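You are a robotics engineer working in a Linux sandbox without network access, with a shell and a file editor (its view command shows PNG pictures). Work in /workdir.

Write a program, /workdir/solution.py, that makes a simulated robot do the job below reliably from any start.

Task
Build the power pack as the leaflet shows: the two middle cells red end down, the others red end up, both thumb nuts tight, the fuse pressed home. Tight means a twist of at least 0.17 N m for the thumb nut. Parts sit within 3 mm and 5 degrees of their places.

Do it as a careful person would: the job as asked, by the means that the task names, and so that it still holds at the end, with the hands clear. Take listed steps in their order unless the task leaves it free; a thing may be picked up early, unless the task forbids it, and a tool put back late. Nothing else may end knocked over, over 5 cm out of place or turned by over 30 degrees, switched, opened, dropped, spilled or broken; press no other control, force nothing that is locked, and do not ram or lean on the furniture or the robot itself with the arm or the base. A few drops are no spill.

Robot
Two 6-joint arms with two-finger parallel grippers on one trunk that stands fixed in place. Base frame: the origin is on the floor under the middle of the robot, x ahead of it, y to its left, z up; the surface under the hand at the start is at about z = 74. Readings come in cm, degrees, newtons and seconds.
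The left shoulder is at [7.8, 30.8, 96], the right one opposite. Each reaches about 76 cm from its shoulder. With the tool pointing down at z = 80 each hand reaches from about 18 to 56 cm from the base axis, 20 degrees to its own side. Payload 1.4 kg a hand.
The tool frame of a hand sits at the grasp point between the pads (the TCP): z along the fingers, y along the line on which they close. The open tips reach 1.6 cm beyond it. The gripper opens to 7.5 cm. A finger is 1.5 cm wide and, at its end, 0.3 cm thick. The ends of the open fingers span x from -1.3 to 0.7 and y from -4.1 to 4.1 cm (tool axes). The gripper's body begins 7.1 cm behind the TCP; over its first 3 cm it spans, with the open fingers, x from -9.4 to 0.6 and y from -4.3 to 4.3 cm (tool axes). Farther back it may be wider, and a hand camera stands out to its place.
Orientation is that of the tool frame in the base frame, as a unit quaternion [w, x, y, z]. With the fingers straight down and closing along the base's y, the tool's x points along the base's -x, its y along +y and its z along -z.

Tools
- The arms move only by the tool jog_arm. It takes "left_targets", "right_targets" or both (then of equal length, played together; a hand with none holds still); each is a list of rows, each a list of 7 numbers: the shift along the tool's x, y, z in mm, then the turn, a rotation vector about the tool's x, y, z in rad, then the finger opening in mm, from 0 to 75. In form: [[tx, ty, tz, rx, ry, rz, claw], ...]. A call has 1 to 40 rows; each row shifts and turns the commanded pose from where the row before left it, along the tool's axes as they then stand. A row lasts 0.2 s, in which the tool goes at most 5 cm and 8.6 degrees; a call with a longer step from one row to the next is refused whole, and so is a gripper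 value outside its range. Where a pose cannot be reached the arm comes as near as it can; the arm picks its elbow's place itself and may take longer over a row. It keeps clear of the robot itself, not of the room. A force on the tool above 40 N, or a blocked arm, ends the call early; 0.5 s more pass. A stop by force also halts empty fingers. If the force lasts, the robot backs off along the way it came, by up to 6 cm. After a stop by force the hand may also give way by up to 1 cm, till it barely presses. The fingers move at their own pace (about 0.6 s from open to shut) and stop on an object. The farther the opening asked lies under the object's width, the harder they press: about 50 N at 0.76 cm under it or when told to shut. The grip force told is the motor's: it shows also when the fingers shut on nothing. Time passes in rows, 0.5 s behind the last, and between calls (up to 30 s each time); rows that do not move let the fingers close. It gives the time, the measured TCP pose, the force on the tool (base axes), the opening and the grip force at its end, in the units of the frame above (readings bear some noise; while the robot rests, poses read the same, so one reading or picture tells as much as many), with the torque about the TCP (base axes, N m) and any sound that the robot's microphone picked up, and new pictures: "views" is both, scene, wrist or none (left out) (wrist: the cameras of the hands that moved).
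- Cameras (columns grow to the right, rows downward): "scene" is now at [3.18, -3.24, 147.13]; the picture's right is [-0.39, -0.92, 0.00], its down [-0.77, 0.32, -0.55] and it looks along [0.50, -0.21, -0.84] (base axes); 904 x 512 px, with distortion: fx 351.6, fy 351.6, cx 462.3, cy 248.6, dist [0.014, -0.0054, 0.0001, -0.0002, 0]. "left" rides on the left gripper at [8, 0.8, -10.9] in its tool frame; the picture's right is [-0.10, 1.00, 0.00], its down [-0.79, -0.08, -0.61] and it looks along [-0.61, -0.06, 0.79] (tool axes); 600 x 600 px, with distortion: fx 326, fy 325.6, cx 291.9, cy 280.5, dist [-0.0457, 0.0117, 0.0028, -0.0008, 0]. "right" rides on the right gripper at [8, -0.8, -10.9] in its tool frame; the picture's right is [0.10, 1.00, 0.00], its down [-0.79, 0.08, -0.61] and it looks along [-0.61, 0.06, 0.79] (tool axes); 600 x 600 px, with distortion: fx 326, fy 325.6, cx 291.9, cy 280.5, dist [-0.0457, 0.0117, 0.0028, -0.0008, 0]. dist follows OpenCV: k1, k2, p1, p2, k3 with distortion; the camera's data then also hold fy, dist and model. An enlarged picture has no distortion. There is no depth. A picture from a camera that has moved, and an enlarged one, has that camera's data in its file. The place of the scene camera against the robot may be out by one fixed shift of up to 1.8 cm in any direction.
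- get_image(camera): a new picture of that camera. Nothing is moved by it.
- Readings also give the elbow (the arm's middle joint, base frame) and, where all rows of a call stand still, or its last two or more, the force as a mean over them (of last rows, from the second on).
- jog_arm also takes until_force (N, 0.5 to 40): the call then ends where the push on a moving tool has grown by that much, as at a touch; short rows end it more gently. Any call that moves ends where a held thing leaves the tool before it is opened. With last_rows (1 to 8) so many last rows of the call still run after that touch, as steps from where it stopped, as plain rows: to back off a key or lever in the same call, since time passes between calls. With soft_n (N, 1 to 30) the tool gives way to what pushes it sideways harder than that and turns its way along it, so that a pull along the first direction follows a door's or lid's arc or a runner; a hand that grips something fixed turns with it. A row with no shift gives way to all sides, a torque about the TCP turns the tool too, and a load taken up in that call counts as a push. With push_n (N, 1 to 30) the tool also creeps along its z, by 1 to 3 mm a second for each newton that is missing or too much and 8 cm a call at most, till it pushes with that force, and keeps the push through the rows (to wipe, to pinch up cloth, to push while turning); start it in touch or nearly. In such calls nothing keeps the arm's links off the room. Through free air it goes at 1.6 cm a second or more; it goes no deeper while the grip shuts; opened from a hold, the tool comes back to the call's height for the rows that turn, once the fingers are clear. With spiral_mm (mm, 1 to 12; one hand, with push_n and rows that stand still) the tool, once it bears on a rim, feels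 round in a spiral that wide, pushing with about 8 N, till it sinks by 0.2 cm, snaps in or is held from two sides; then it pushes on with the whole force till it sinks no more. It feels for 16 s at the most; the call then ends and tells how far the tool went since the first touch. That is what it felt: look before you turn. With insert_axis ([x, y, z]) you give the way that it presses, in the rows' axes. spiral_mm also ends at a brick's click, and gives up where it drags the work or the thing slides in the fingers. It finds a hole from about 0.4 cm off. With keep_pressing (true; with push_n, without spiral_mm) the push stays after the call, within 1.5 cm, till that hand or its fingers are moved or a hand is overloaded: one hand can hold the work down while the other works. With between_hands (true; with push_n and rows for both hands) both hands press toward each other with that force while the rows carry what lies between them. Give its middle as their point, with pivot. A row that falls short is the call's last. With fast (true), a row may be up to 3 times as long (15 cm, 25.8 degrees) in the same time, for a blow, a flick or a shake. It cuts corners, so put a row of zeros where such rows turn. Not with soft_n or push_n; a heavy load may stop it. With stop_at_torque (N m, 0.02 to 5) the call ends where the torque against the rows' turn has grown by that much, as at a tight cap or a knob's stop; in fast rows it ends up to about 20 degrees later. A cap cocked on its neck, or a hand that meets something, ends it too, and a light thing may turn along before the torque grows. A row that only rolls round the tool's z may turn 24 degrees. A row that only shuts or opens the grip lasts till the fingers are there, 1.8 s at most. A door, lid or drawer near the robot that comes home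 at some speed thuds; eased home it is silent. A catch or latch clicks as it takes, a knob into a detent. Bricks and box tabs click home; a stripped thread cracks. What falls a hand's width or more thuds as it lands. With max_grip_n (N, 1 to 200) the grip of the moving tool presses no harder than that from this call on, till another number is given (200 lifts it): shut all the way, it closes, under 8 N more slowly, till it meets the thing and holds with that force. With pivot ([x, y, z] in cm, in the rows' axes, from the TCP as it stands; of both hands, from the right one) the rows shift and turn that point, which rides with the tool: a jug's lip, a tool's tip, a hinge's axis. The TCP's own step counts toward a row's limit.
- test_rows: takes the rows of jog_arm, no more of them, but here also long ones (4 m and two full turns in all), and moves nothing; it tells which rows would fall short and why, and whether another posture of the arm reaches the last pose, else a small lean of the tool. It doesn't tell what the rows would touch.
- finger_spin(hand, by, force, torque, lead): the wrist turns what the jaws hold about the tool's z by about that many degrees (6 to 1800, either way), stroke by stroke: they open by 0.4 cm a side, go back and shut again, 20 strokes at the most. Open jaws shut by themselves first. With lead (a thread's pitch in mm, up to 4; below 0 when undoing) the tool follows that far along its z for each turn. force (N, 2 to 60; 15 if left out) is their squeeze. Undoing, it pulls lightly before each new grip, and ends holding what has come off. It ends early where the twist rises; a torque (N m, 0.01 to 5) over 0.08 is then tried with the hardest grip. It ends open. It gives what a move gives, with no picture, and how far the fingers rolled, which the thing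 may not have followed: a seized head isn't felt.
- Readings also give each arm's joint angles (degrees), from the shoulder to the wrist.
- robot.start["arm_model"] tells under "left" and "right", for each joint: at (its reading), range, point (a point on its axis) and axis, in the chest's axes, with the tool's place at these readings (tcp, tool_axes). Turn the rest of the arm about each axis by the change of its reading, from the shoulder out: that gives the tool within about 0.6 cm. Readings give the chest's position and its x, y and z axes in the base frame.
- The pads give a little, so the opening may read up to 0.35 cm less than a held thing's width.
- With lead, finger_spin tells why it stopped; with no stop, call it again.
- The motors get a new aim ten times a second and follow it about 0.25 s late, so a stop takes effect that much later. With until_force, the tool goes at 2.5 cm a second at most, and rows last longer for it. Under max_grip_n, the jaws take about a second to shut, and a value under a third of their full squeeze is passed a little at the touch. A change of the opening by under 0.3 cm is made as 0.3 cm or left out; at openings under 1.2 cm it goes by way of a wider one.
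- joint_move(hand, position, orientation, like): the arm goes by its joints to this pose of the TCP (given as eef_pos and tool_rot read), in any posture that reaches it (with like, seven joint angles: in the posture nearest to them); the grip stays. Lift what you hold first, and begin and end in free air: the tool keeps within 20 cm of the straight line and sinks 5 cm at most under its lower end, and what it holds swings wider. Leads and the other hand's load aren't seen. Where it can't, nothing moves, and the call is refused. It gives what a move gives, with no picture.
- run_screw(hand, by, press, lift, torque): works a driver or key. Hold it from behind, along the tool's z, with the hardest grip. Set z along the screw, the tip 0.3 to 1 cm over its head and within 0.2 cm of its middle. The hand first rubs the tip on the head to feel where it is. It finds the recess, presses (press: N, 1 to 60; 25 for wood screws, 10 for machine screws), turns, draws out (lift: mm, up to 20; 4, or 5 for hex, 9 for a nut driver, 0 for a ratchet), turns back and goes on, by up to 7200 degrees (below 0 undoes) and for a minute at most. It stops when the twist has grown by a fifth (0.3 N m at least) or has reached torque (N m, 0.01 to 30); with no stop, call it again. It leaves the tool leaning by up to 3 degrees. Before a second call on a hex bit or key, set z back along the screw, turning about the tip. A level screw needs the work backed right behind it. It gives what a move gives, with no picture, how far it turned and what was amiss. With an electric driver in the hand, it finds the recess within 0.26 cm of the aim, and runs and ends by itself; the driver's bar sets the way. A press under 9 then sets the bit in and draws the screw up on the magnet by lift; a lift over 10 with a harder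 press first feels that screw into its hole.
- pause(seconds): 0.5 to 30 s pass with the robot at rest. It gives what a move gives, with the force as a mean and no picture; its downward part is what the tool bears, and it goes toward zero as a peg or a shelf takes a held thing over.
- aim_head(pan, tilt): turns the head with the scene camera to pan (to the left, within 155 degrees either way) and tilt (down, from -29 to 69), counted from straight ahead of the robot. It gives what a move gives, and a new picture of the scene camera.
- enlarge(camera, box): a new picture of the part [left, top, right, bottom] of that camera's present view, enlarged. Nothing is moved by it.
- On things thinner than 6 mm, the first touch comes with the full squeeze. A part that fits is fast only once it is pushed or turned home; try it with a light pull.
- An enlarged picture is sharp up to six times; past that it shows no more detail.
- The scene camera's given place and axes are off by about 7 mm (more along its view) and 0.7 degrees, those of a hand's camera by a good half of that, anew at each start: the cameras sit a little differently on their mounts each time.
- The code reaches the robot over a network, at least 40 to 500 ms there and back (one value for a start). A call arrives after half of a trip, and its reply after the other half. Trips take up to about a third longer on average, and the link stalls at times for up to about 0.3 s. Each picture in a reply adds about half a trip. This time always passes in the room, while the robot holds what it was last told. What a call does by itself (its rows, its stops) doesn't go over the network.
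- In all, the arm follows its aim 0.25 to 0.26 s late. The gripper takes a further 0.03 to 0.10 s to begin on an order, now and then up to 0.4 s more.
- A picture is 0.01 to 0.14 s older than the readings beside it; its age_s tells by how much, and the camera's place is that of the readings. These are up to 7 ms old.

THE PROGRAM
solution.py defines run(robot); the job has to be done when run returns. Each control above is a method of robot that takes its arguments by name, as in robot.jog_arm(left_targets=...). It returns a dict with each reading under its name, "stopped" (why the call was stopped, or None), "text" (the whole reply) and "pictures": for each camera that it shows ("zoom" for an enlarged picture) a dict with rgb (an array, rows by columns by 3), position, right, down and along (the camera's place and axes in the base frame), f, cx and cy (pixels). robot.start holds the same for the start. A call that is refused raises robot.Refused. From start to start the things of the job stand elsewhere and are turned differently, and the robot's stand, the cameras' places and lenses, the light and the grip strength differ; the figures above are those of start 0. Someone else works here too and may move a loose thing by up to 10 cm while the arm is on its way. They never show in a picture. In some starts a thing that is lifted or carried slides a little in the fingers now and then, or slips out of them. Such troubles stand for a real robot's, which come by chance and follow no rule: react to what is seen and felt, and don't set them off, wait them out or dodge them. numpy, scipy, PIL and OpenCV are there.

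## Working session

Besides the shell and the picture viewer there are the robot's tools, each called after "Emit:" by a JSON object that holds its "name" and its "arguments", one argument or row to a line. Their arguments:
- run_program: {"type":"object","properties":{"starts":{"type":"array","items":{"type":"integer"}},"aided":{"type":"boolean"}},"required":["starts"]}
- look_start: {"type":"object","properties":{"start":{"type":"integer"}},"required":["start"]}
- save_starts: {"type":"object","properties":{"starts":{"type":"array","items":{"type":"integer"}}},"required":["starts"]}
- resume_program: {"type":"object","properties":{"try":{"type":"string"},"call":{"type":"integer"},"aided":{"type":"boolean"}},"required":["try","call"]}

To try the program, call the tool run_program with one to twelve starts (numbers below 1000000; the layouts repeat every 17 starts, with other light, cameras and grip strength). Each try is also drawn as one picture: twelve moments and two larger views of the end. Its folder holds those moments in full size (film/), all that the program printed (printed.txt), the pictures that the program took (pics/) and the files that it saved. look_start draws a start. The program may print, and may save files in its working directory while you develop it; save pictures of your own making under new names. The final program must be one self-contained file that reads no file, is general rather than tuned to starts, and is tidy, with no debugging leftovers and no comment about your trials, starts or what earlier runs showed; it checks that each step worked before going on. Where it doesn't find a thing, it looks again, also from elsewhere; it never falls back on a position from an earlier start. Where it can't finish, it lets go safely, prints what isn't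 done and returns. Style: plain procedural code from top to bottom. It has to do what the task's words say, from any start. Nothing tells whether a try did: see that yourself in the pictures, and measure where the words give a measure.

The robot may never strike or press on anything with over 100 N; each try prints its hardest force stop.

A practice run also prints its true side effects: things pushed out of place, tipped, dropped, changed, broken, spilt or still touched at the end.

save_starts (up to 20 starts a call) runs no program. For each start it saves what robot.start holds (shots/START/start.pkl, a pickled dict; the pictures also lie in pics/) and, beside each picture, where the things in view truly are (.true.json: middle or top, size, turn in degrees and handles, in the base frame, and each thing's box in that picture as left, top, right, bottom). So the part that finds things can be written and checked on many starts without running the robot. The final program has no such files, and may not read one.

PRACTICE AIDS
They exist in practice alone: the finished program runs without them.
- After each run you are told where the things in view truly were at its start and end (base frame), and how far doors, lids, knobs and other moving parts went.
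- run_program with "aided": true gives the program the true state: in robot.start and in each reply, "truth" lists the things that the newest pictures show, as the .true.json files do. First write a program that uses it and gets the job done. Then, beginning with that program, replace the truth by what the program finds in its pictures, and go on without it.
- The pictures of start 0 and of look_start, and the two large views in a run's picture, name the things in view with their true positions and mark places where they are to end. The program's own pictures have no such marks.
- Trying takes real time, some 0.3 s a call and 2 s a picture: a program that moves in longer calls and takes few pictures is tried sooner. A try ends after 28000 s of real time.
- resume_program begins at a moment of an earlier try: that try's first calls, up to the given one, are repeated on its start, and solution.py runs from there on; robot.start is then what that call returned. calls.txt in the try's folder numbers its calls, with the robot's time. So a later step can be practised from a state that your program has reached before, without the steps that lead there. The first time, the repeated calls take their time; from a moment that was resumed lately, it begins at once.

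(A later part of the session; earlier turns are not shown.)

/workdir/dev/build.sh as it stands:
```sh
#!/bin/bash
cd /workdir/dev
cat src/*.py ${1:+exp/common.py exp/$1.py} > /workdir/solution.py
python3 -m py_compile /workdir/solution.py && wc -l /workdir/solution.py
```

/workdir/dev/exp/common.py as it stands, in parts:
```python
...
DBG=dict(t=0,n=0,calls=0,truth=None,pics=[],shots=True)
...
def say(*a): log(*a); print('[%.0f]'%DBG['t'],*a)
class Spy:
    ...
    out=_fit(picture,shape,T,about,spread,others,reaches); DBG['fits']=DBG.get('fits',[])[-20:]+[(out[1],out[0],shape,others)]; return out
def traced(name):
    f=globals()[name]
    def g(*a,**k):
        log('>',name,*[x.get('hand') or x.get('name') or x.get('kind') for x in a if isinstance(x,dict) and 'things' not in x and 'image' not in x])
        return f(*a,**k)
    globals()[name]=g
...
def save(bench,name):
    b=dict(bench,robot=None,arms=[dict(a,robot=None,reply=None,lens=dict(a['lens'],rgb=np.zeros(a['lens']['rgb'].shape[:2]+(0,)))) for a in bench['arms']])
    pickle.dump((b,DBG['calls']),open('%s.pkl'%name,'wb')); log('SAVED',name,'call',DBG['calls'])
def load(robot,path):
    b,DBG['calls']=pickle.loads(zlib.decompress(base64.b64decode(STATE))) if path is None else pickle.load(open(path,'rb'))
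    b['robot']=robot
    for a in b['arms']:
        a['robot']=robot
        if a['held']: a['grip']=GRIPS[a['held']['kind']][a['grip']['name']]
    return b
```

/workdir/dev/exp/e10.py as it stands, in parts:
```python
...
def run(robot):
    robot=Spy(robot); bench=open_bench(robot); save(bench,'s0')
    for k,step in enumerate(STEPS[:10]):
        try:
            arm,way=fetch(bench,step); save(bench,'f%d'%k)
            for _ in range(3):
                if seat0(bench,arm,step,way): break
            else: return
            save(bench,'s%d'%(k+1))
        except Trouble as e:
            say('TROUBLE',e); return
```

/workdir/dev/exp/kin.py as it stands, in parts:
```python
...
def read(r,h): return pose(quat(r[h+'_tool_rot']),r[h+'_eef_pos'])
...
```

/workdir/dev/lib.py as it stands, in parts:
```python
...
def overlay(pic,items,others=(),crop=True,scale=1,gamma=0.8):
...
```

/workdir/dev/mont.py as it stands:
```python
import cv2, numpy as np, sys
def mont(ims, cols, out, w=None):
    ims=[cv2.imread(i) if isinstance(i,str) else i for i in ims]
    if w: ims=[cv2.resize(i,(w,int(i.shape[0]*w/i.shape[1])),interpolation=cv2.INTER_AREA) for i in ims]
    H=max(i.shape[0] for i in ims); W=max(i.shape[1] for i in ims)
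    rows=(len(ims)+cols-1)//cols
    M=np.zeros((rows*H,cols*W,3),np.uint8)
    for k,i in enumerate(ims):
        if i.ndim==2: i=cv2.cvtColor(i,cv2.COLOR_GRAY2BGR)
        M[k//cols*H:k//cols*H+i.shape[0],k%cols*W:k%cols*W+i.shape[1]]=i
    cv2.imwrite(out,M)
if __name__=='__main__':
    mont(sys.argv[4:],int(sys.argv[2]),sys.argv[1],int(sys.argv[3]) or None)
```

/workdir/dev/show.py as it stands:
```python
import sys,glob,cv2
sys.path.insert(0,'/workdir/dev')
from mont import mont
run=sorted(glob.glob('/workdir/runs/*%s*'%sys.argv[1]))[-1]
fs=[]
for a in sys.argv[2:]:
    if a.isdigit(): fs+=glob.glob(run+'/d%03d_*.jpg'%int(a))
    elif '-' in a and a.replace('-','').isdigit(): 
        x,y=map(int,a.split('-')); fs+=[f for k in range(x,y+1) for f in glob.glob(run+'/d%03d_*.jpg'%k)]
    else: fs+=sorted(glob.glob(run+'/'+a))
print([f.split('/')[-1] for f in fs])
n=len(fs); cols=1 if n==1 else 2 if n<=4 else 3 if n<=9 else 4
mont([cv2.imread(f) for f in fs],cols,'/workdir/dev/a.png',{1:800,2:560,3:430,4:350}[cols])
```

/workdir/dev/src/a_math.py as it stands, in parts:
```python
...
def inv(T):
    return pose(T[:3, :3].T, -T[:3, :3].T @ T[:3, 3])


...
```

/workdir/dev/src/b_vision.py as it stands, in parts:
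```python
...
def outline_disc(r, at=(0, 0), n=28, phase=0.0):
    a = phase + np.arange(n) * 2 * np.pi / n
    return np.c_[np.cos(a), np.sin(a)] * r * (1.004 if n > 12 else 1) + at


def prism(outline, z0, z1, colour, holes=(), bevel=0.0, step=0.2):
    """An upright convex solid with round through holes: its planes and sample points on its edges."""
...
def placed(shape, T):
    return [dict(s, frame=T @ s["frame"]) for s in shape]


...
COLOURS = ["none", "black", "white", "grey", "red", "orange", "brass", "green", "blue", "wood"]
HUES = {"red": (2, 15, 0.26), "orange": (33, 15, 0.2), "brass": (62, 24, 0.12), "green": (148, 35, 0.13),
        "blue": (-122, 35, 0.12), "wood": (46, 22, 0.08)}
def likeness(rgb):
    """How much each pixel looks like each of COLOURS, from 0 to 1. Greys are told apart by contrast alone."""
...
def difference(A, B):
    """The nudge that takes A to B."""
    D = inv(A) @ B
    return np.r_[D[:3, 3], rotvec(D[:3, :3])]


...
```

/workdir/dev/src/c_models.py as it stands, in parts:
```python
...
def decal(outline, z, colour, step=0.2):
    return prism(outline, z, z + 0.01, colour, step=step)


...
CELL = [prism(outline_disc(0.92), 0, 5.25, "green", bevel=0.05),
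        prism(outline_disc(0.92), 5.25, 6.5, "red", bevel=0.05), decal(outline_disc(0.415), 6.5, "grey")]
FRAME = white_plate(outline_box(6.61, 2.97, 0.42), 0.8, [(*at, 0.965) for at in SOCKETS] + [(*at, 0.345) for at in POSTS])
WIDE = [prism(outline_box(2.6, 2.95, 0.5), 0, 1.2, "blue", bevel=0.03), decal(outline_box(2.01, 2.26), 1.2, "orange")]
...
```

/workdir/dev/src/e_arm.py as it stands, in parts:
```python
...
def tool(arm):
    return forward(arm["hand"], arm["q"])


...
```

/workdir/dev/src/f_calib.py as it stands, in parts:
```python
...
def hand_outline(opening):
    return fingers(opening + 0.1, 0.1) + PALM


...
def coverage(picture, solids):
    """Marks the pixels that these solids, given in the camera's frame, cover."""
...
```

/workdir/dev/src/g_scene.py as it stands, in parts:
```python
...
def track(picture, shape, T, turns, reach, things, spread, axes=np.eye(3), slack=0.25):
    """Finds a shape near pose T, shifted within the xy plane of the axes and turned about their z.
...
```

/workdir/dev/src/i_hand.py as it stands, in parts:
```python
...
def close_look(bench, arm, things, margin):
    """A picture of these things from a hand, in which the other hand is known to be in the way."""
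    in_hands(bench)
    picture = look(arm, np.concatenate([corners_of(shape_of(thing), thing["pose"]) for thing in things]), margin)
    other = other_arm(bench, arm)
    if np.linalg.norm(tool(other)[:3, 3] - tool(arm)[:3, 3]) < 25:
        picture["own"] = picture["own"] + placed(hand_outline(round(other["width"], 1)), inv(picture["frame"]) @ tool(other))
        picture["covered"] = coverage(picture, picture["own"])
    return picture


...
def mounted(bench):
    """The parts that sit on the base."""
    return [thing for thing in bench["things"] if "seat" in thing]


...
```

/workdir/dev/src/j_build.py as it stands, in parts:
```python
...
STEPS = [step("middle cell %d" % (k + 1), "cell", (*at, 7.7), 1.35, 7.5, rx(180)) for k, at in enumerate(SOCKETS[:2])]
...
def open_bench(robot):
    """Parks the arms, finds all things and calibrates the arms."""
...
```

View /workdir/dev/a.png

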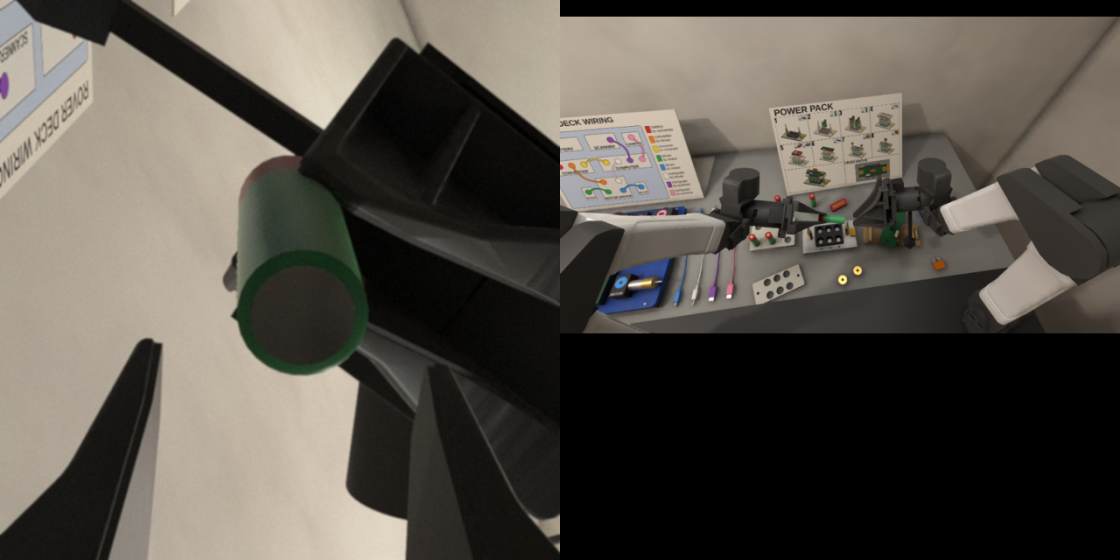

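```bash
cd /workdir/dev; python3 - <<'E'
p='src/c_models.py'; s=open(p).read()
s=s.replace('''prism(outline_disc(0.92), 5.25, 6.5, "red", bevel=0.05), decal(outline_disc(0.415), 6.5, "grey")]''','''prism(outline_disc(0.92), 5.25, 6.5, "red", bevel=0.05),
        decal(outline_disc(0.415), 6.5, "grey"), decal(outline_disc(0.73), -0.01, "grey")]''')
open(p,'w').write(s)
p='exp/common.py'; s=open(p).read()
s=s.replace('''def traced(name):''','''def track(picture,shape,T,turns,reach,things,spread,axes=np.eye(3),slack=0.25):
    out=_track(picture,shape,T,turns,reach,things,spread,axes,slack)
    if 'own' in picture: DBG['tracks']=DBG.get('tracks',[])[-1:]+[(picture,shape,T,turns,reach,[dict(t) for t in things],spread,axes,slack)]
    return out
def dump(bench):
    save(bench,'end%d'%DBG['calls']); pickle.dump(DBG.get('tracks'),open('tracks%d.pkl'%DBG['calls'],'wb'))
def traced(name):''')
open(p,'w').write(s)
p='exp/e10.py'; s=open(p).read()
s=s.replace("robot=Spy(robot); bench=open_bench(robot); save(bench,'s0')\n    for k,step in enumerate(STEPS[:10]):","robot=Spy(robot); bench=load(robot,FROM) if FROM else open_bench(robot); save(bench,'s0')\n    for k,step in list(enumerate(STEPS[:10]))[len(mounted(bench)):]:")
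s=s.replace("say('TROUBLE',e); return","say('TROUBLE',e); dump(bench); return")
s+="FROM='/workdir/runs/013_start14/s0.pkl'\n"
open(p,'w').write(s)
E
./build.sh e10
```

```text
1663 /workdir/solution.py
```

Emit:
{"name": "resume_program", "arguments": {
  "try": "013_start14",
  "call": 29
}}

```text
start 14: the program ran to its end; ended at 126 s after 11 calls; force stops 0; side effects: bp cell is still touched; picture: runs/014_start14/film.png
truly, at the start (base frame, cm): pack base middle [34.4, -0.1, 78.9], turned -90.0 degrees; cell middle [47.2, 15.1, 77.2], turned -154.0 degrees; cell middle [43.3, 15.0, 77.2], turned -141.0 degrees; cell middle [46.4, 4.1, 77.2], turned 58.0 degrees; cell middle [34.7, 21.7, 77.6], turned -90.0 degrees; cell middle [34.7, 17.1, 77.6], turned -90.0 degrees; cell middle [34.7, 12.5, 77.6], turned -90.0 degrees; spacer frame middle [22.6, 15.0, 74.4], turned -74.0 degrees; wide contact cap middle [37.4, -33.6, 74.6], turned 98.0 degrees; narrow contact cap middle [45.1, -4.2, 74.6], turned -157.0 degrees; protection board middle [34.6, -20.3, 76.2], turned -31.0 degrees; thumb nut middle [21.2, -2.6, 74.7], turned -70.0 degrees; thumb nut middle [23.1, -7.1, 74.7], turned -83.0 degrees; fuse middle [22.2, -30.8, 74.4], turned -86.0 degrees; board rest middle [32.8, -19.5, 75.0], turned -101.0 degrees; cell holder middle [37.4, 17.1, 74.8], turned -90.0 degrees
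truly, at the end (base frame, cm): pack base middle [34.4, -0.1, 78.9], turned -90.0 degrees; cell middle [47.2, 15.1, 77.2], turned -154.0 degrees; cell middle [43.3, 15.0, 77.2], turned -141.0 degrees; cell middle [46.4, 4.1, 77.2], turned 58.0 degrees; cell middle [34.7, 21.7, 77.6], turned -90.0 degrees; cell middle [34.7, 17.1, 77.6], turned -90.0 degrees; cell middle [31.4, -1.4, 92.6], turned 166.0 degrees; spacer frame middle [22.6, 15.0, 74.4], turned -74.0 degrees; wide contact cap middle [37.4, -33.6, 74.6], turned 98.0 degrees; narrow contact cap middle [45.1, -4.2, 74.6], turned -157.0 degrees; protection board middle [34.6, -20.3, 76.2], turned -31.0 degrees; thumb nut middle [21.2, -2.6, 74.7], turned -70.0 degrees; thumb nut middle [23.1, -7.1, 74.7], turned -83.0 degrees; fuse middle [22.2, -30.8, 74.4], turned -86.0 degrees; board rest middle [32.8, -19.5, 75.0], turned -101.0 degrees; cell holder middle [37.4, 17.1, 74.8], turned -90.0 degrees
[125] TROUBLE the right hand does not see the cell that it is to take
```

```bash
cd /workdir/dev; cat > an21.py <<'E'
from lib import *
tr=pickle.load(open(glob.glob('/workdir/runs/%s*/tracks*.pkl'%sys.argv[1])[0],'rb'))
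pic,shape,T,turns,reach,things,spread,axes,slack=tr[-1]
view=inv(pic['frame'])
T2,s=track(pic,shape,T,turns,reach,things,spread,axes,slack); print(s,difference(T,T2))
T3,s=track(pic,shape,T,turns,3,things,spread,axes,slack); print(s,difference(T,T3))
im=overlay(pic,[(shape,view@T),(shape,view@T2),(shape,view@T3)],pic['own'],crop=False,gamma=.5)
L=likeness(pic['image'])
print(pic['image'][260:330:10,300],pic['image'][200,260:340:15])
mont([im,(255*L[...,[COLOURS.index('grey'),COLOURS.index('green'),COLOURS.index('red')]]).astype(np.uint8),(pic['covered']*255).astype(np.uint8)],3,'a.png',450)
E
python3 an21.py 014
```

```text
0.13911036402526342 [ 1.16 -0.51 -0.77 -0.08  0.04  0.  ]
0.11842224823075871 [ 0.07  1.49 -0.03  0.04  0.02 -0.  ]
[[63.33 78.71 73.16]
 [63.09 78.59 72.64]
 [60.15 75.94 69.69]
 [55.07 74.5  65.19]
 [28.56 56.92 37.59]
 [53.57 59.02 51.3 ]
 [56.91 55.95 52.85]] [[230.73 231.96 231.14]
 [ 94.85  74.8   76.87]
 [ 93.93  77.83  77.75]
 [ 69.61  60.64  61.75]
 [ 24.72  24.93  22.51]
 [ 29.11  28.03  26.92]]
```

View /workdir/dev/a.png

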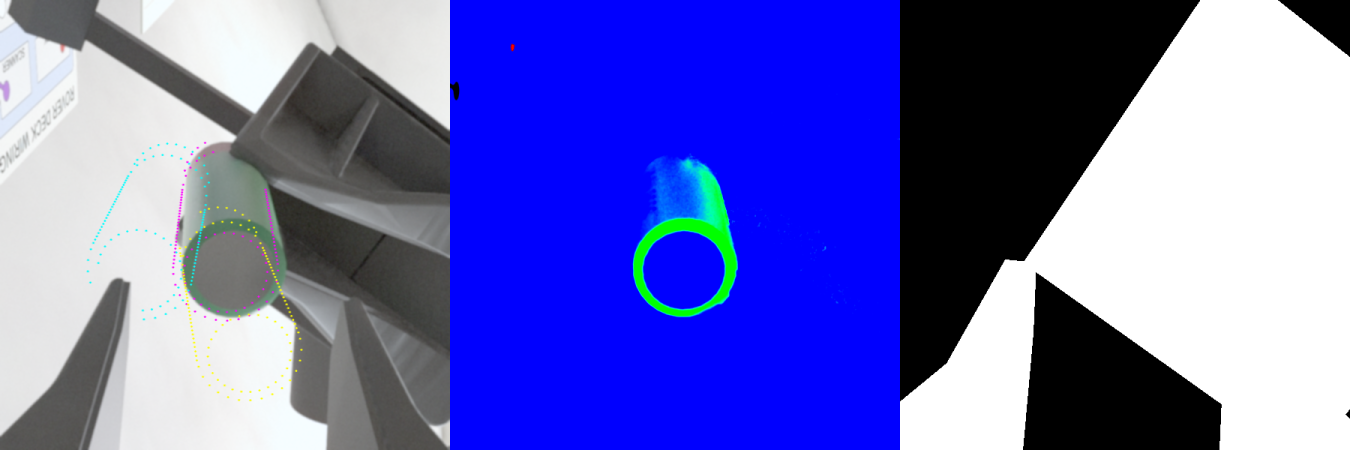

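```bash
cd /workdir/dev; python3 - <<'E'
p='src/i_hand.py'; s=open(p).read()
s=s.replace('''        picture["covered"] = coverage(picture, picture["own"])
''','')
s=s.replace('''        picture["own"] = picture["own"] + placed(hand_outline(round(other["width"], 1)), inv(picture["frame"]) @ tool(other))''','''        picture["own"] += placed(hand_outline(round(other["width"], 1)), inv(picture["frame"]) @ tool(other))''')
open(p,'w').write(s)
p='src/b_vision.py'; s=open(p).read()
s=s.replace('"green": (148, 35, 0.13)','"green": (148, 35, 0.11)')
open(p,'w').write(s)
E
./build.sh e10
```

```text
1662 /workdir/solution.py
```

Emit:
{"name": "resume_program", "arguments": {
  "try": "013_start14",
  "call": 29
}}

```text
start 14: the program ran to its end; ended at 671 s after 224 calls; force stops 0; side effects: bp cell is still touched; bp base is still touched; picture: runs/015_start14/film.png
truly, at the start (base frame, cm): pack base middle [34.4, -0.1, 78.9], turned -90.0 degrees; cell middle [47.2, 15.1, 77.2], turned -154.0 degrees; cell middle [43.3, 15.0, 77.2], turned -141.0 degrees; cell middle [46.4, 4.1, 77.2], turned 58.0 degrees; cell middle [34.7, 21.7, 77.6], turned -90.0 degrees; cell middle [34.7, 17.1, 77.6], turned -90.0 degrees; cell middle [34.7, 12.5, 77.6], turned -90.0 degrees; spacer frame middle [22.6, 15.0, 74.4], turned -74.0 degrees; wide contact cap middle [37.4, -33.6, 74.6], turned 98.0 degrees; narrow contact cap middle [45.1, -4.2, 74.6], turned -157.0 degrees; protection board middle [34.6, -20.3, 76.2], turned -31.0 degrees; thumb nut middle [21.2, -2.6, 74.7], turned -70.0 degrees; thumb nut middle [23.1, -7.1, 74.7], turned -83.0 degrees; fuse middle [22.2, -30.8, 74.4], turned -86.0 degrees; board rest middle [32.8, -19.5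, 75.0], turned -101.0 degrees; cell holder middle [37.4, 17.1, 74.8], turned -90.0 degrees
truly, at the end (base frame, cm): pack base middle [34.5, -0.1, 78.9], turned -90.0 degrees; cell middle [36.1, 2.6, 78.5], turned 116.0 degrees; cell middle [32.7, 2.6, 78.5], turned 127.0 degrees; cell middle [46.4, 4.1, 77.2], turned 58.0 degrees; cell middle [32.8, -0.1, 78.5], turned -46.0 degrees; cell middle [36.9, -3.8, 80.9], turned 149.0 degrees; cell middle [36.1, -0.1, 78.5], turned 122.0 degrees; spacer frame middle [22.6, 15.0, 74.4], turned -74.0 degrees; wide contact cap middle [37.4, -33.6, 74.6], turned 98.0 degrees; narrow contact cap middle [45.1, -4.2, 74.6], turned -157.0 degrees; protection board middle [34.6, -20.3, 76.2], turned -31.0 degrees; thumb nut middle [21.2, -2.6, 74.7], turned -70.0 degrees; thumb nut middle [23.1, -7.1, 74.7], turned -83.0 degrees; fuse middle [22.2, -30.8, 74.4], turned -86.0 degrees; board rest middle [32.8, -19.5, 75.0], turned -101.0 degrees; cell holder middle [37.4, 17.1, 74.8], turned -90.0 degrees
[214] middle cell 1 seated 0.94 [-0.02 -0.   -0.05 -0.02 -0.61  0.44]
[326] middle cell 2 seated 0.98 [ 0.01  0.01 -0.16 -0.11 -0.29 -1.26]
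[400] outer cell 1 seated 0.94 [-0.1  -0.04 -0.09 -0.03  1.51  0.71]
[472] outer cell 2 seated 0.94 [-0.2  -0.03 -0.07  0.24  2.57  0.09]
[547] BLOCKED outer cell 3 [ 0.76  0.31  2.24  0.59 -0.59 -0.26]
[607] BLOCKED outer cell 3 [ 1.03  0.63  2.1   0.9  -1.15 -0.33]
[667] BLOCKED outer cell 3 [ 0.82  0.3   2.89  0.62 -0.06 -0.14]
```

```bash
cd /workdir/runs; tail -n +8 $(ls -d 0* | tail -1)/log.txt | cut -c1-200 | head -90
```

```text
[38|118]   hold cell score [0.96] change [ 0.01  0.   -0.01 -0.07 -0.06  0.06] vs grip [-0.02 -0.04 -0.12 -0.01  0.95  0.11] w 1.69
[47|144]   grasp right cell lean -10 miss [-0.09  0.26 -0.02 -0.28  0.21  0.08] w 1.72 q [ 19.  18. 158. -85. -60.  29.]
[51|154]   hold cell score [0.65, 0.62, 0.63, 0.63, 0.56] change [-0.08  0.02 -0.19  0.41  5.72  0.07] vs grip [-0.17  0.02 -0.2   0.41  5.93  0.07] w 1.72
[51|154] SAVED f0 call 51
[53|162]   hold cell score [0.84] change [-0.04 -0.    0.07  0.16  0.25  0.03] vs grip [-0.22  0.02 -0.13  0.57  6.18  0.11] w 1.69
[53|162]   pack score [0.76] change [-0.   -0.13  0.01 -0.4   0.35  0.01]
[53|162]   miss [ 0.39  0.21  7.03  0.81 -0.24 -0.57]
[56|168]   hold cell score [0.87] change [ 0.08 -0.01 -0.11 -0.1  -0.09 -0.01] vs grip [-0.13  0.01 -0.24  0.47  6.09  0.1 ] w 1.69
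[56|168]   pack score [0.79] change [ 0.06  0.01  0.01  0.03 -0.03 -0.01]
[56|168]   miss [-0.06  0.09  2.71  0.25 -0.03 -0.17]
[60|181]   settled False [-0.07 -0.14  1.63 -0.27  0.22  0.18]
[61|181]   hold cell score [0.92] change [-0.   -0.    0.01 -0.1   0.74 -0.  ] vs grip [-0.14  0.01 -0.23  0.38  6.83  0.09] w 1.69
[61|181]   pack score [0.81] change [ 0.04  0.04 -0.01  0.12  0.09 -0.15]
[61|181]   miss [-0.17 -0.23  1.63 -0.85  0.72  0.34]
[65|195]   settled False [-0.08 -0.3   1.47 -0.09  0.1   0.11]
[66|195]   hold cell score [0.88] change [ 0.02  0.   -0.03 -0.15 -0.6  -0.01] vs grip [-0.12  0.01 -0.26  0.23  6.23  0.07] w 1.69
[66|195]   pack score [0.83] change [-0.03 -0.03 -0.    0.05 -0.03 -0.  ]
[66|195]   miss [-0.02 -0.23  1.5   0.39 -0.19  0.11]
[68|203]   settled True [-0.02 -0.02  1.58  0.02 -0.12  0.36]
[69|203]   hold cell score [0.87] change [-0.01 -0.    0.01  0.02 -0.06  0.01] vs grip [-0.13  0.01 -0.25  0.24  6.16  0.08] w 1.69
[69|203]   pack score [0.79] change [ 0.    0.   -0.01  0.06 -0.04  0.12]
[69|203]   miss [-0.   -0.01  1.58  0.   -0.14  0.22]
[70|206]   down 0.65 [-0.12 -0.08  0.74 -0.12  0.15 -0.04] [-0.3, -0.7, -0.3]
[71|209]   down -0.25 [-0.04 -0.08  0.03 -0.17  0.05  0.06] [-4.1, -4.1, 0.4]
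[72|209]   hold cell score [1.0] change [ 0.01  0.   -0.   -0.11  0.24 -0.01] vs grip [-0.12  0.01 -0.26  0.13  6.4   0.07] w 1.69
[72|209]   pack score [0.81] change [-0.   -0.04 -0.02  0.08  0.01  0.02]
[72|209]   miss [-0.07 -0.06  0.04 -0.33  0.29  0.05]
[75|214]   pack score [0.79] change [-0.09  0.02  0.04 -0.22  0.04 -0.  ]
[75|214] middle cell 1 seated 0.94 [-0.02 -0.   -0.05 -0.02 -0.61  0.44]
[75|214] SAVED s1 call 75
[75|214] > pick_up cell left
[78|225]   locate cell True [0.82, 0.07] moved [-0.61 -0.08 -0.03] turn [ 0.16  1.67 -0.06] at [35.43 20.3  73.98]
[78|225]   locate cell True [0.79] moved [-0.2  -0.17 -0.01] turn [ 0.93 -0.13 -0.08] at [35.3  15.66 73.87]
[81|232]   grasp left cell lean -10 miss [-0.07 -0.06  0.08  0.05  0.    0.2 ] w 1.69 q [-12.  38.  99.  54.   4. -25.]
[83|235]   hold cell score [0.81] change [-0.06 -0.04 -0.03  0.11 -0.32  0.05] vs grip [-0.12 -0.04  0.05  0.11 -0.32  0.05] w 1.69
[83|235] > hand_over left None
[85|243]   hold cell score [0.96] change [ 0.03  0.   -0.04 -0.08 -0.09  0.06] vs grip [-0.09 -0.04  0.    0.04 -0.41  0.11] w 1.69
[94|268]   grasp right cell lean -10 miss [ 0.41  0.12 -0.   -0.29  0.59  0.62] w 1.72 q [ 18.  16. 158. -81. -60.  27.]
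[98|279]   hold cell score [0.63, 0.59, 0.58, 0.58, 0.36] change [-0.04  0.03 -0.1   0.5   3.71  0.06] vs grip [ 0.36  0.04 -0.13  0.5   4.3   0.06] w 1.72
[98|279] SAVED f1 call 98
[100|287]   hold cell score [0.89] change [ 0.01 -0.01  0.02  0.51  0.71  0.12] vs grip [ 0.37  0.03 -0.12  1.    5.01  0.19] w 1.69
[100|287]   pack score [0.79] change [-0.11  0.17  0.03  0.03 -0.18  0.07]
[100|287]   miss [ 0.27 -0.07  7.44  0.92 -0.43  0.19]
[103|293]   hold cell score [0.92] change [ 0.08 -0.   -0.12 -0.26 -0.13 -0.11] vs grip [ 0.45  0.02 -0.24  0.75  4.88  0.07] w 1.69
[103|293]   pack score [0.83] change [ 0.14  0.03 -0.02  0.01 -0.05 -0.14]
[103|293]   miss [-0.03 -0.05  2.41 -0.16 -0.06  0.26]
[107|307]   settled False [ 0.06  0.12  1.57 -0.08  0.19 -0.42]
[108|307]   hold cell score [0.92] change [ 0.02 -0.   -0.02 -0.1  -0.05 -0.07] vs grip [ 0.47  0.02 -0.26  0.65  4.83  0.  ] w 1.69
[108|307]   pack score [0.84] change [-0.14 -0.16  0.01 -0.04  0.03  0.31]
[108|307]   miss [ 0.2   0.28  1.59 -0.14  0.09 -0.67]
[110|314]   settled True [ 0.   -0.01  1.68 -0.26  0.09 -0.09]
[111|314]   hold cell score [0.91] change [-0.    0.    0.   -0.08  0.05 -0.05] vs grip [ 0.47  0.02 -0.26  0.58  4.88 -0.06] w 1.69
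[111|314]   pack score [0.81] change [ 0.03  0.01  0.04 -0.03  0.07 -0.09]
[111|314]   miss [-0.01 -0.02  1.64 -0.22 -0.07  0.04]
[112|318]   down 0.65 [ 0.01  0.06  0.7   0.05 -0.02 -0.3 ] [-1.0, -2.3, -1.4]
[113|320]   down -0.25 [-0.01  0.02  0.09  0.   -0.14  0.06] [1.1, 1.7, 1.7]
[114|320]   hold cell score [0.93] change [ 0.   -0.    0.01 -0.09  0.2  -0.06] vs grip [ 0.47  0.02 -0.26  0.5   5.08 -0.12] w 1.69
[114|320]   pack score [0.83] change [-0.    0.01 -0.03 -0.02 -0.03  0.04]
[114|320]   miss [ 0.    0.03  0.11  0.15 -0.29  0.07]
[117|326]   pack score [0.81] change [-0.03  0.07  0.02  0.07  0.06  0.  ]
[117|326] middle cell 2 seated 0.98 [ 0.01  0.01 -0.16 -0.11 -0.29 -1.26]
[117|326] SAVED s2 call 117
[117|326] > pick_up cell left
[120|338]   locate cell True [0.9] moved [ 0.06 -0.02 -0.37] turn [-0.15  0.94 -0.01] at [48.05 13.18 73.62]
[123|345]   grasp left cell lean 10 miss [ 0.05 -0.03  0.02  0.11 -0.04 -0.13] w 1.69 q [-21.  50.  74.  48.  -3. -19.]
[125|348]   hold cell score [0.92] change [-0.02 -0.04 -0.12  0.12 -0.25 -0.04] vs grip [ 0.03 -0.04 -0.1   0.12 -0.29 -0.04] w 1.69
[125|348] SAVED f2 call 125
[127|354]   hold cell score [0.93] change [ 0.01 -0.02  0.01 -0.21  0.94 -0.04] vs grip [ 0.04 -0.05 -0.09 -0.09  0.65 -0.08] w 1.69
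[127|354]   pack score [0.85] change [ 0.26  0.01  0.06  0.29 -0.57 -0.44]
[127|354]   miss [-0.39  0.22  7.43 -0.26  1.68  0.33]
[130|360]   hold cell score [0.87] change [ 0.02 -0.   -0.01 -0.05 -0.64 -0.08] vs grip [ 0.05 -0.05 -0.1  -0.14  0.01 -0.17] w 1.69
[130|360]   pack score [0.76] change [ 0.01 -0.03 -0.   -0.01 -0.29  0.08]
[130|360]   miss [ 0.04 -0.18  2.46 -0.29 -0.22  0.13]
[133|371]   settled True [ 0.03  0.05  1.67  0.11 -0.13  0.26]
[134|371]   hold cell score [0.86] change [-0.03  0.01  0.03 -0.28  3.5   0.09] vs grip [ 0.01 -0.05 -0.06 -0.43  3.51 -0.08] w 1.69
[134|371]   pack score [0.75] change [ 0.   -0.06  0.04  0.05 -0.11 -0.18]
[134|371]   miss [-0.33  0.14  1.61  0.36  3.48  0.4 ]
[138|385]   settled False [-0.02  0.05  1.54 -0.43  0.19  0.05]
[139|385]   hold cell score [0.81] change [-0.02 -0.    0.01 -0.29  2.26  0.11] vs grip [-0.01 -0.05 -0.06 -0.72  5.77  0.03] w 1.69
[139|385]   pack score [0.73] change [ 0.01 -0.02 -0.01 -0.08 -0.1   0.04]
[139|385]   miss [-0.26  0.11  1.55 -0.04  2.55 -0.06]
[140|389]   settled True [-0.03  0.03  1.66  0.08 -0.11 -0.03]
[141|389]   hold cell score [0.91] change [ 0.13  0.01 -0.16  0.45 -6.23 -0.18] vs grip [ 0.13 -0.04 -0.21 -0.26 -0.46 -0.16] w 1.69
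[141|389]   pack score [0.73] change [-0.07  0.04 -0.04 -0.11  0.14  0.04]
[141|389]   miss [ 0.55 -0.05  1.87 -0.31 -6.47  0.05]
[142|392]   down 0.65 [ 0.07 -0.    0.55  0.3  -0.13  0.21] [-1.6, 1.4, -0.7]
[143|395]   down -0.25 [ 0.07 -0.04 -0.03  0.16 -0.29  0.03] [-1.3, 0.2, 0.8]
[144|395]   hold cell score [0.92] change [-0.04 -0.01  0.08 -0.23  2.37  0.01] vs grip [ 0.07 -0.05 -0.14 -0.49  1.92 -0.14] w 1.69
[144|395]   pack score [0.74] change [-0.    0.03  0.03  0.2  -0.08  0.04]
[144|395]   miss [-0.13 -0.06 -0.14  0.19  2.16  0.01]
```

```bash
cd /workdir/runs; grep -n "SAVED s4" 015_start14/log.txt; awk '/SAVED s4/{f=1} f' 015_start14/log.txt | cut -c1-170 | head -36; ls 015_start14/*.jpg | tail -24 | xargs -n1 basename | tr '\n' ' '
```

```text
131:[177|472] SAVED s4 call 177
[177|472] SAVED s4 call 177
[177|472] > pick_up cell left
[179|478]   locate cell True [0.85] moved [ 0.19  0.06 -0.02] turn [-0.62  1.05 -0.08] at [35.49 15.72 73.85]
[182|486]   grasp left cell lean 0 miss [-0.04  0.08 -0.04 -0.27  0.01  0.03] w 1.72 q [-23.  34. 103.  45.   1. -20.]
[184|488]   hold cell score [0.88] change [ 0.03 -0.06 -0.1  -0.68 -0.78  0.03] vs grip [-0.01 -0.06 -0.15 -0.68 -0.77  0.02] w 1.69
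[184|488] SAVED f4 call 184
[186|495]   hold cell score [0.95] change [ 0.1   0.   -0.12  0.16 -0.34  0.08] vs grip [ 0.09 -0.06 -0.26 -0.52 -1.1   0.1 ] w 1.69
[186|495]   pack score [0.84] change [-0.04 -0.25 -0.25  0.23 -0.7   0.67]
[186|495]   miss [-0.08  0.24  7.57 -0.91  1.01 -0.99]
[189|501]   hold cell score [0.93] change [ 0.02 -0.   -0.05  0.04 -0.11  0.07] vs grip [ 0.12 -0.06 -0.31 -0.48 -1.21  0.17] w 1.69
[189|501]   pack score [0.72] change [ 0.2  -0.31 -0.53 -0.52  0.04  0.75]
[189|501]   miss [ 0.18  0.56  3.33  0.42 -0.04 -0.75]
[193|515]   settled False [ 0.54  0.13  2.24 -0.14  0.82  0.3 ]
[194|515]   hold cell score [0.93] change [ 0.04  0.01 -0.06  0.14 -0.21  0.06] vs grip [ 0.16 -0.05 -0.37 -0.34 -1.42  0.22] w 1.69
[194|515]   pack score [0.12] change [ 0.  0.  0.  0. -0.  0.]
[194|515]   miss [ 0.52  0.13  2.3  -0.37  0.71  0.25]
[198|530]   settled False [ 0.81  0.17  2.27 -0.07  0.62  0.24]
[199|530]   hold cell score [0.93] change [ 0.02  0.   -0.04  0.05 -0.19  0.03] vs grip [ 0.18 -0.04 -0.41 -0.3  -1.61  0.25] w 1.69
[199|530]   pack score [0.14] change [ 0.  0.  0.  0. -0.  0.]
[199|530]   miss [ 0.81  0.17  2.31 -0.2   0.48  0.21]
[203|543]   settled False [ 0.77  0.28  2.28 -0.04  0.44  0.11]
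[204|543]   hold cell score [0.92] change [-0.    0.    0.    0.08 -0.04  0.03] vs grip [ 0.18 -0.04 -0.41 -0.21 -1.66  0.28] w 1.69
[204|543]   pack score [0.14] change [ 0.  0.  0.  0. -0.  0.]
[204|543]   miss [ 0.77  0.27  2.28 -0.14  0.44  0.09]
[205|547]   down 0.65 [ 0.76  0.31  2.24  0.59 -0.59 -0.26] [-1.7, 1.0, 11.3]
[205|547] BLOCKED outer cell 3 [ 0.76  0.31  2.24  0.59 -0.59 -0.26]
[206|547]   hold cell score [0.95] change [ 0.01  0.   -0.03  0.   -0.01  0.02] vs grip [ 0.19 -0.04 -0.44 -0.21 -1.67  0.3 ] w 1.69
[206|547]   pack score [0.13] change [ 0.  0.  0.  0. -0.  0.]
[206|547]   miss [ 0.75  0.32  2.27  0.58 -0.6  -0.29]
[209|554]   hold cell score [0.93] change [-0.   -0.    0.03 -0.05 -0.11  0.03] vs grip [ 0.19 -0.04 -0.41 -0.26 -1.78  0.33] w 1.69
[209|554]   pack score [0.25, 0.83, 0.83, 0.08] change [-0.18  0.28  0.32  0.24  0.03 -0.33]
[209|554]   miss [ 0.75 -0.73  5.29 -2.85  2.63  0.28]
[212|561]   hold cell score [0.93] change [-0.01 -0.    0.    0.08  0.09  0.02] vs grip [ 0.18 -0.04 -0.41 -0.18 -1.69  0.35] w 1.69
[212|561]   pack score [0.07] change [ 0.  0.  0. -0. -0. -0.]
[212|561]   miss [ 0.62  0.25  2.05 -0.51  0.   -0.22]
[216|575]   settled False [ 0.86  0.26  2.28 -0.59  1.26  0.55]
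d036_166.jpg d037_171.jpg d038_174.jpg d039_177.jpg d040_179.jpg d041_184.jpg d042_186.jpg d043_189.jpg d044_194.jpg d045_199.jpg d046_204.jpg d047_206.jpg d048_209.jpg d049_212.jpg d050_217.jpg d051_222.jpg d052_227.jpg d053_229.jpg d054_232.jpg d055_235.jpg d056_240.jpg d057_245.jpg d058_250.jpg d059_252.jpg 
```

```bash
cd /workdir/dev; python3 show.py 015 42 43 44 47 48 'film/10*'
```

```text
['d042_186.jpg', 'd043_189.jpg', 'd044_194.jpg', 'd047_206.jpg', 'd048_209.jpg', '10_586s.png']
```

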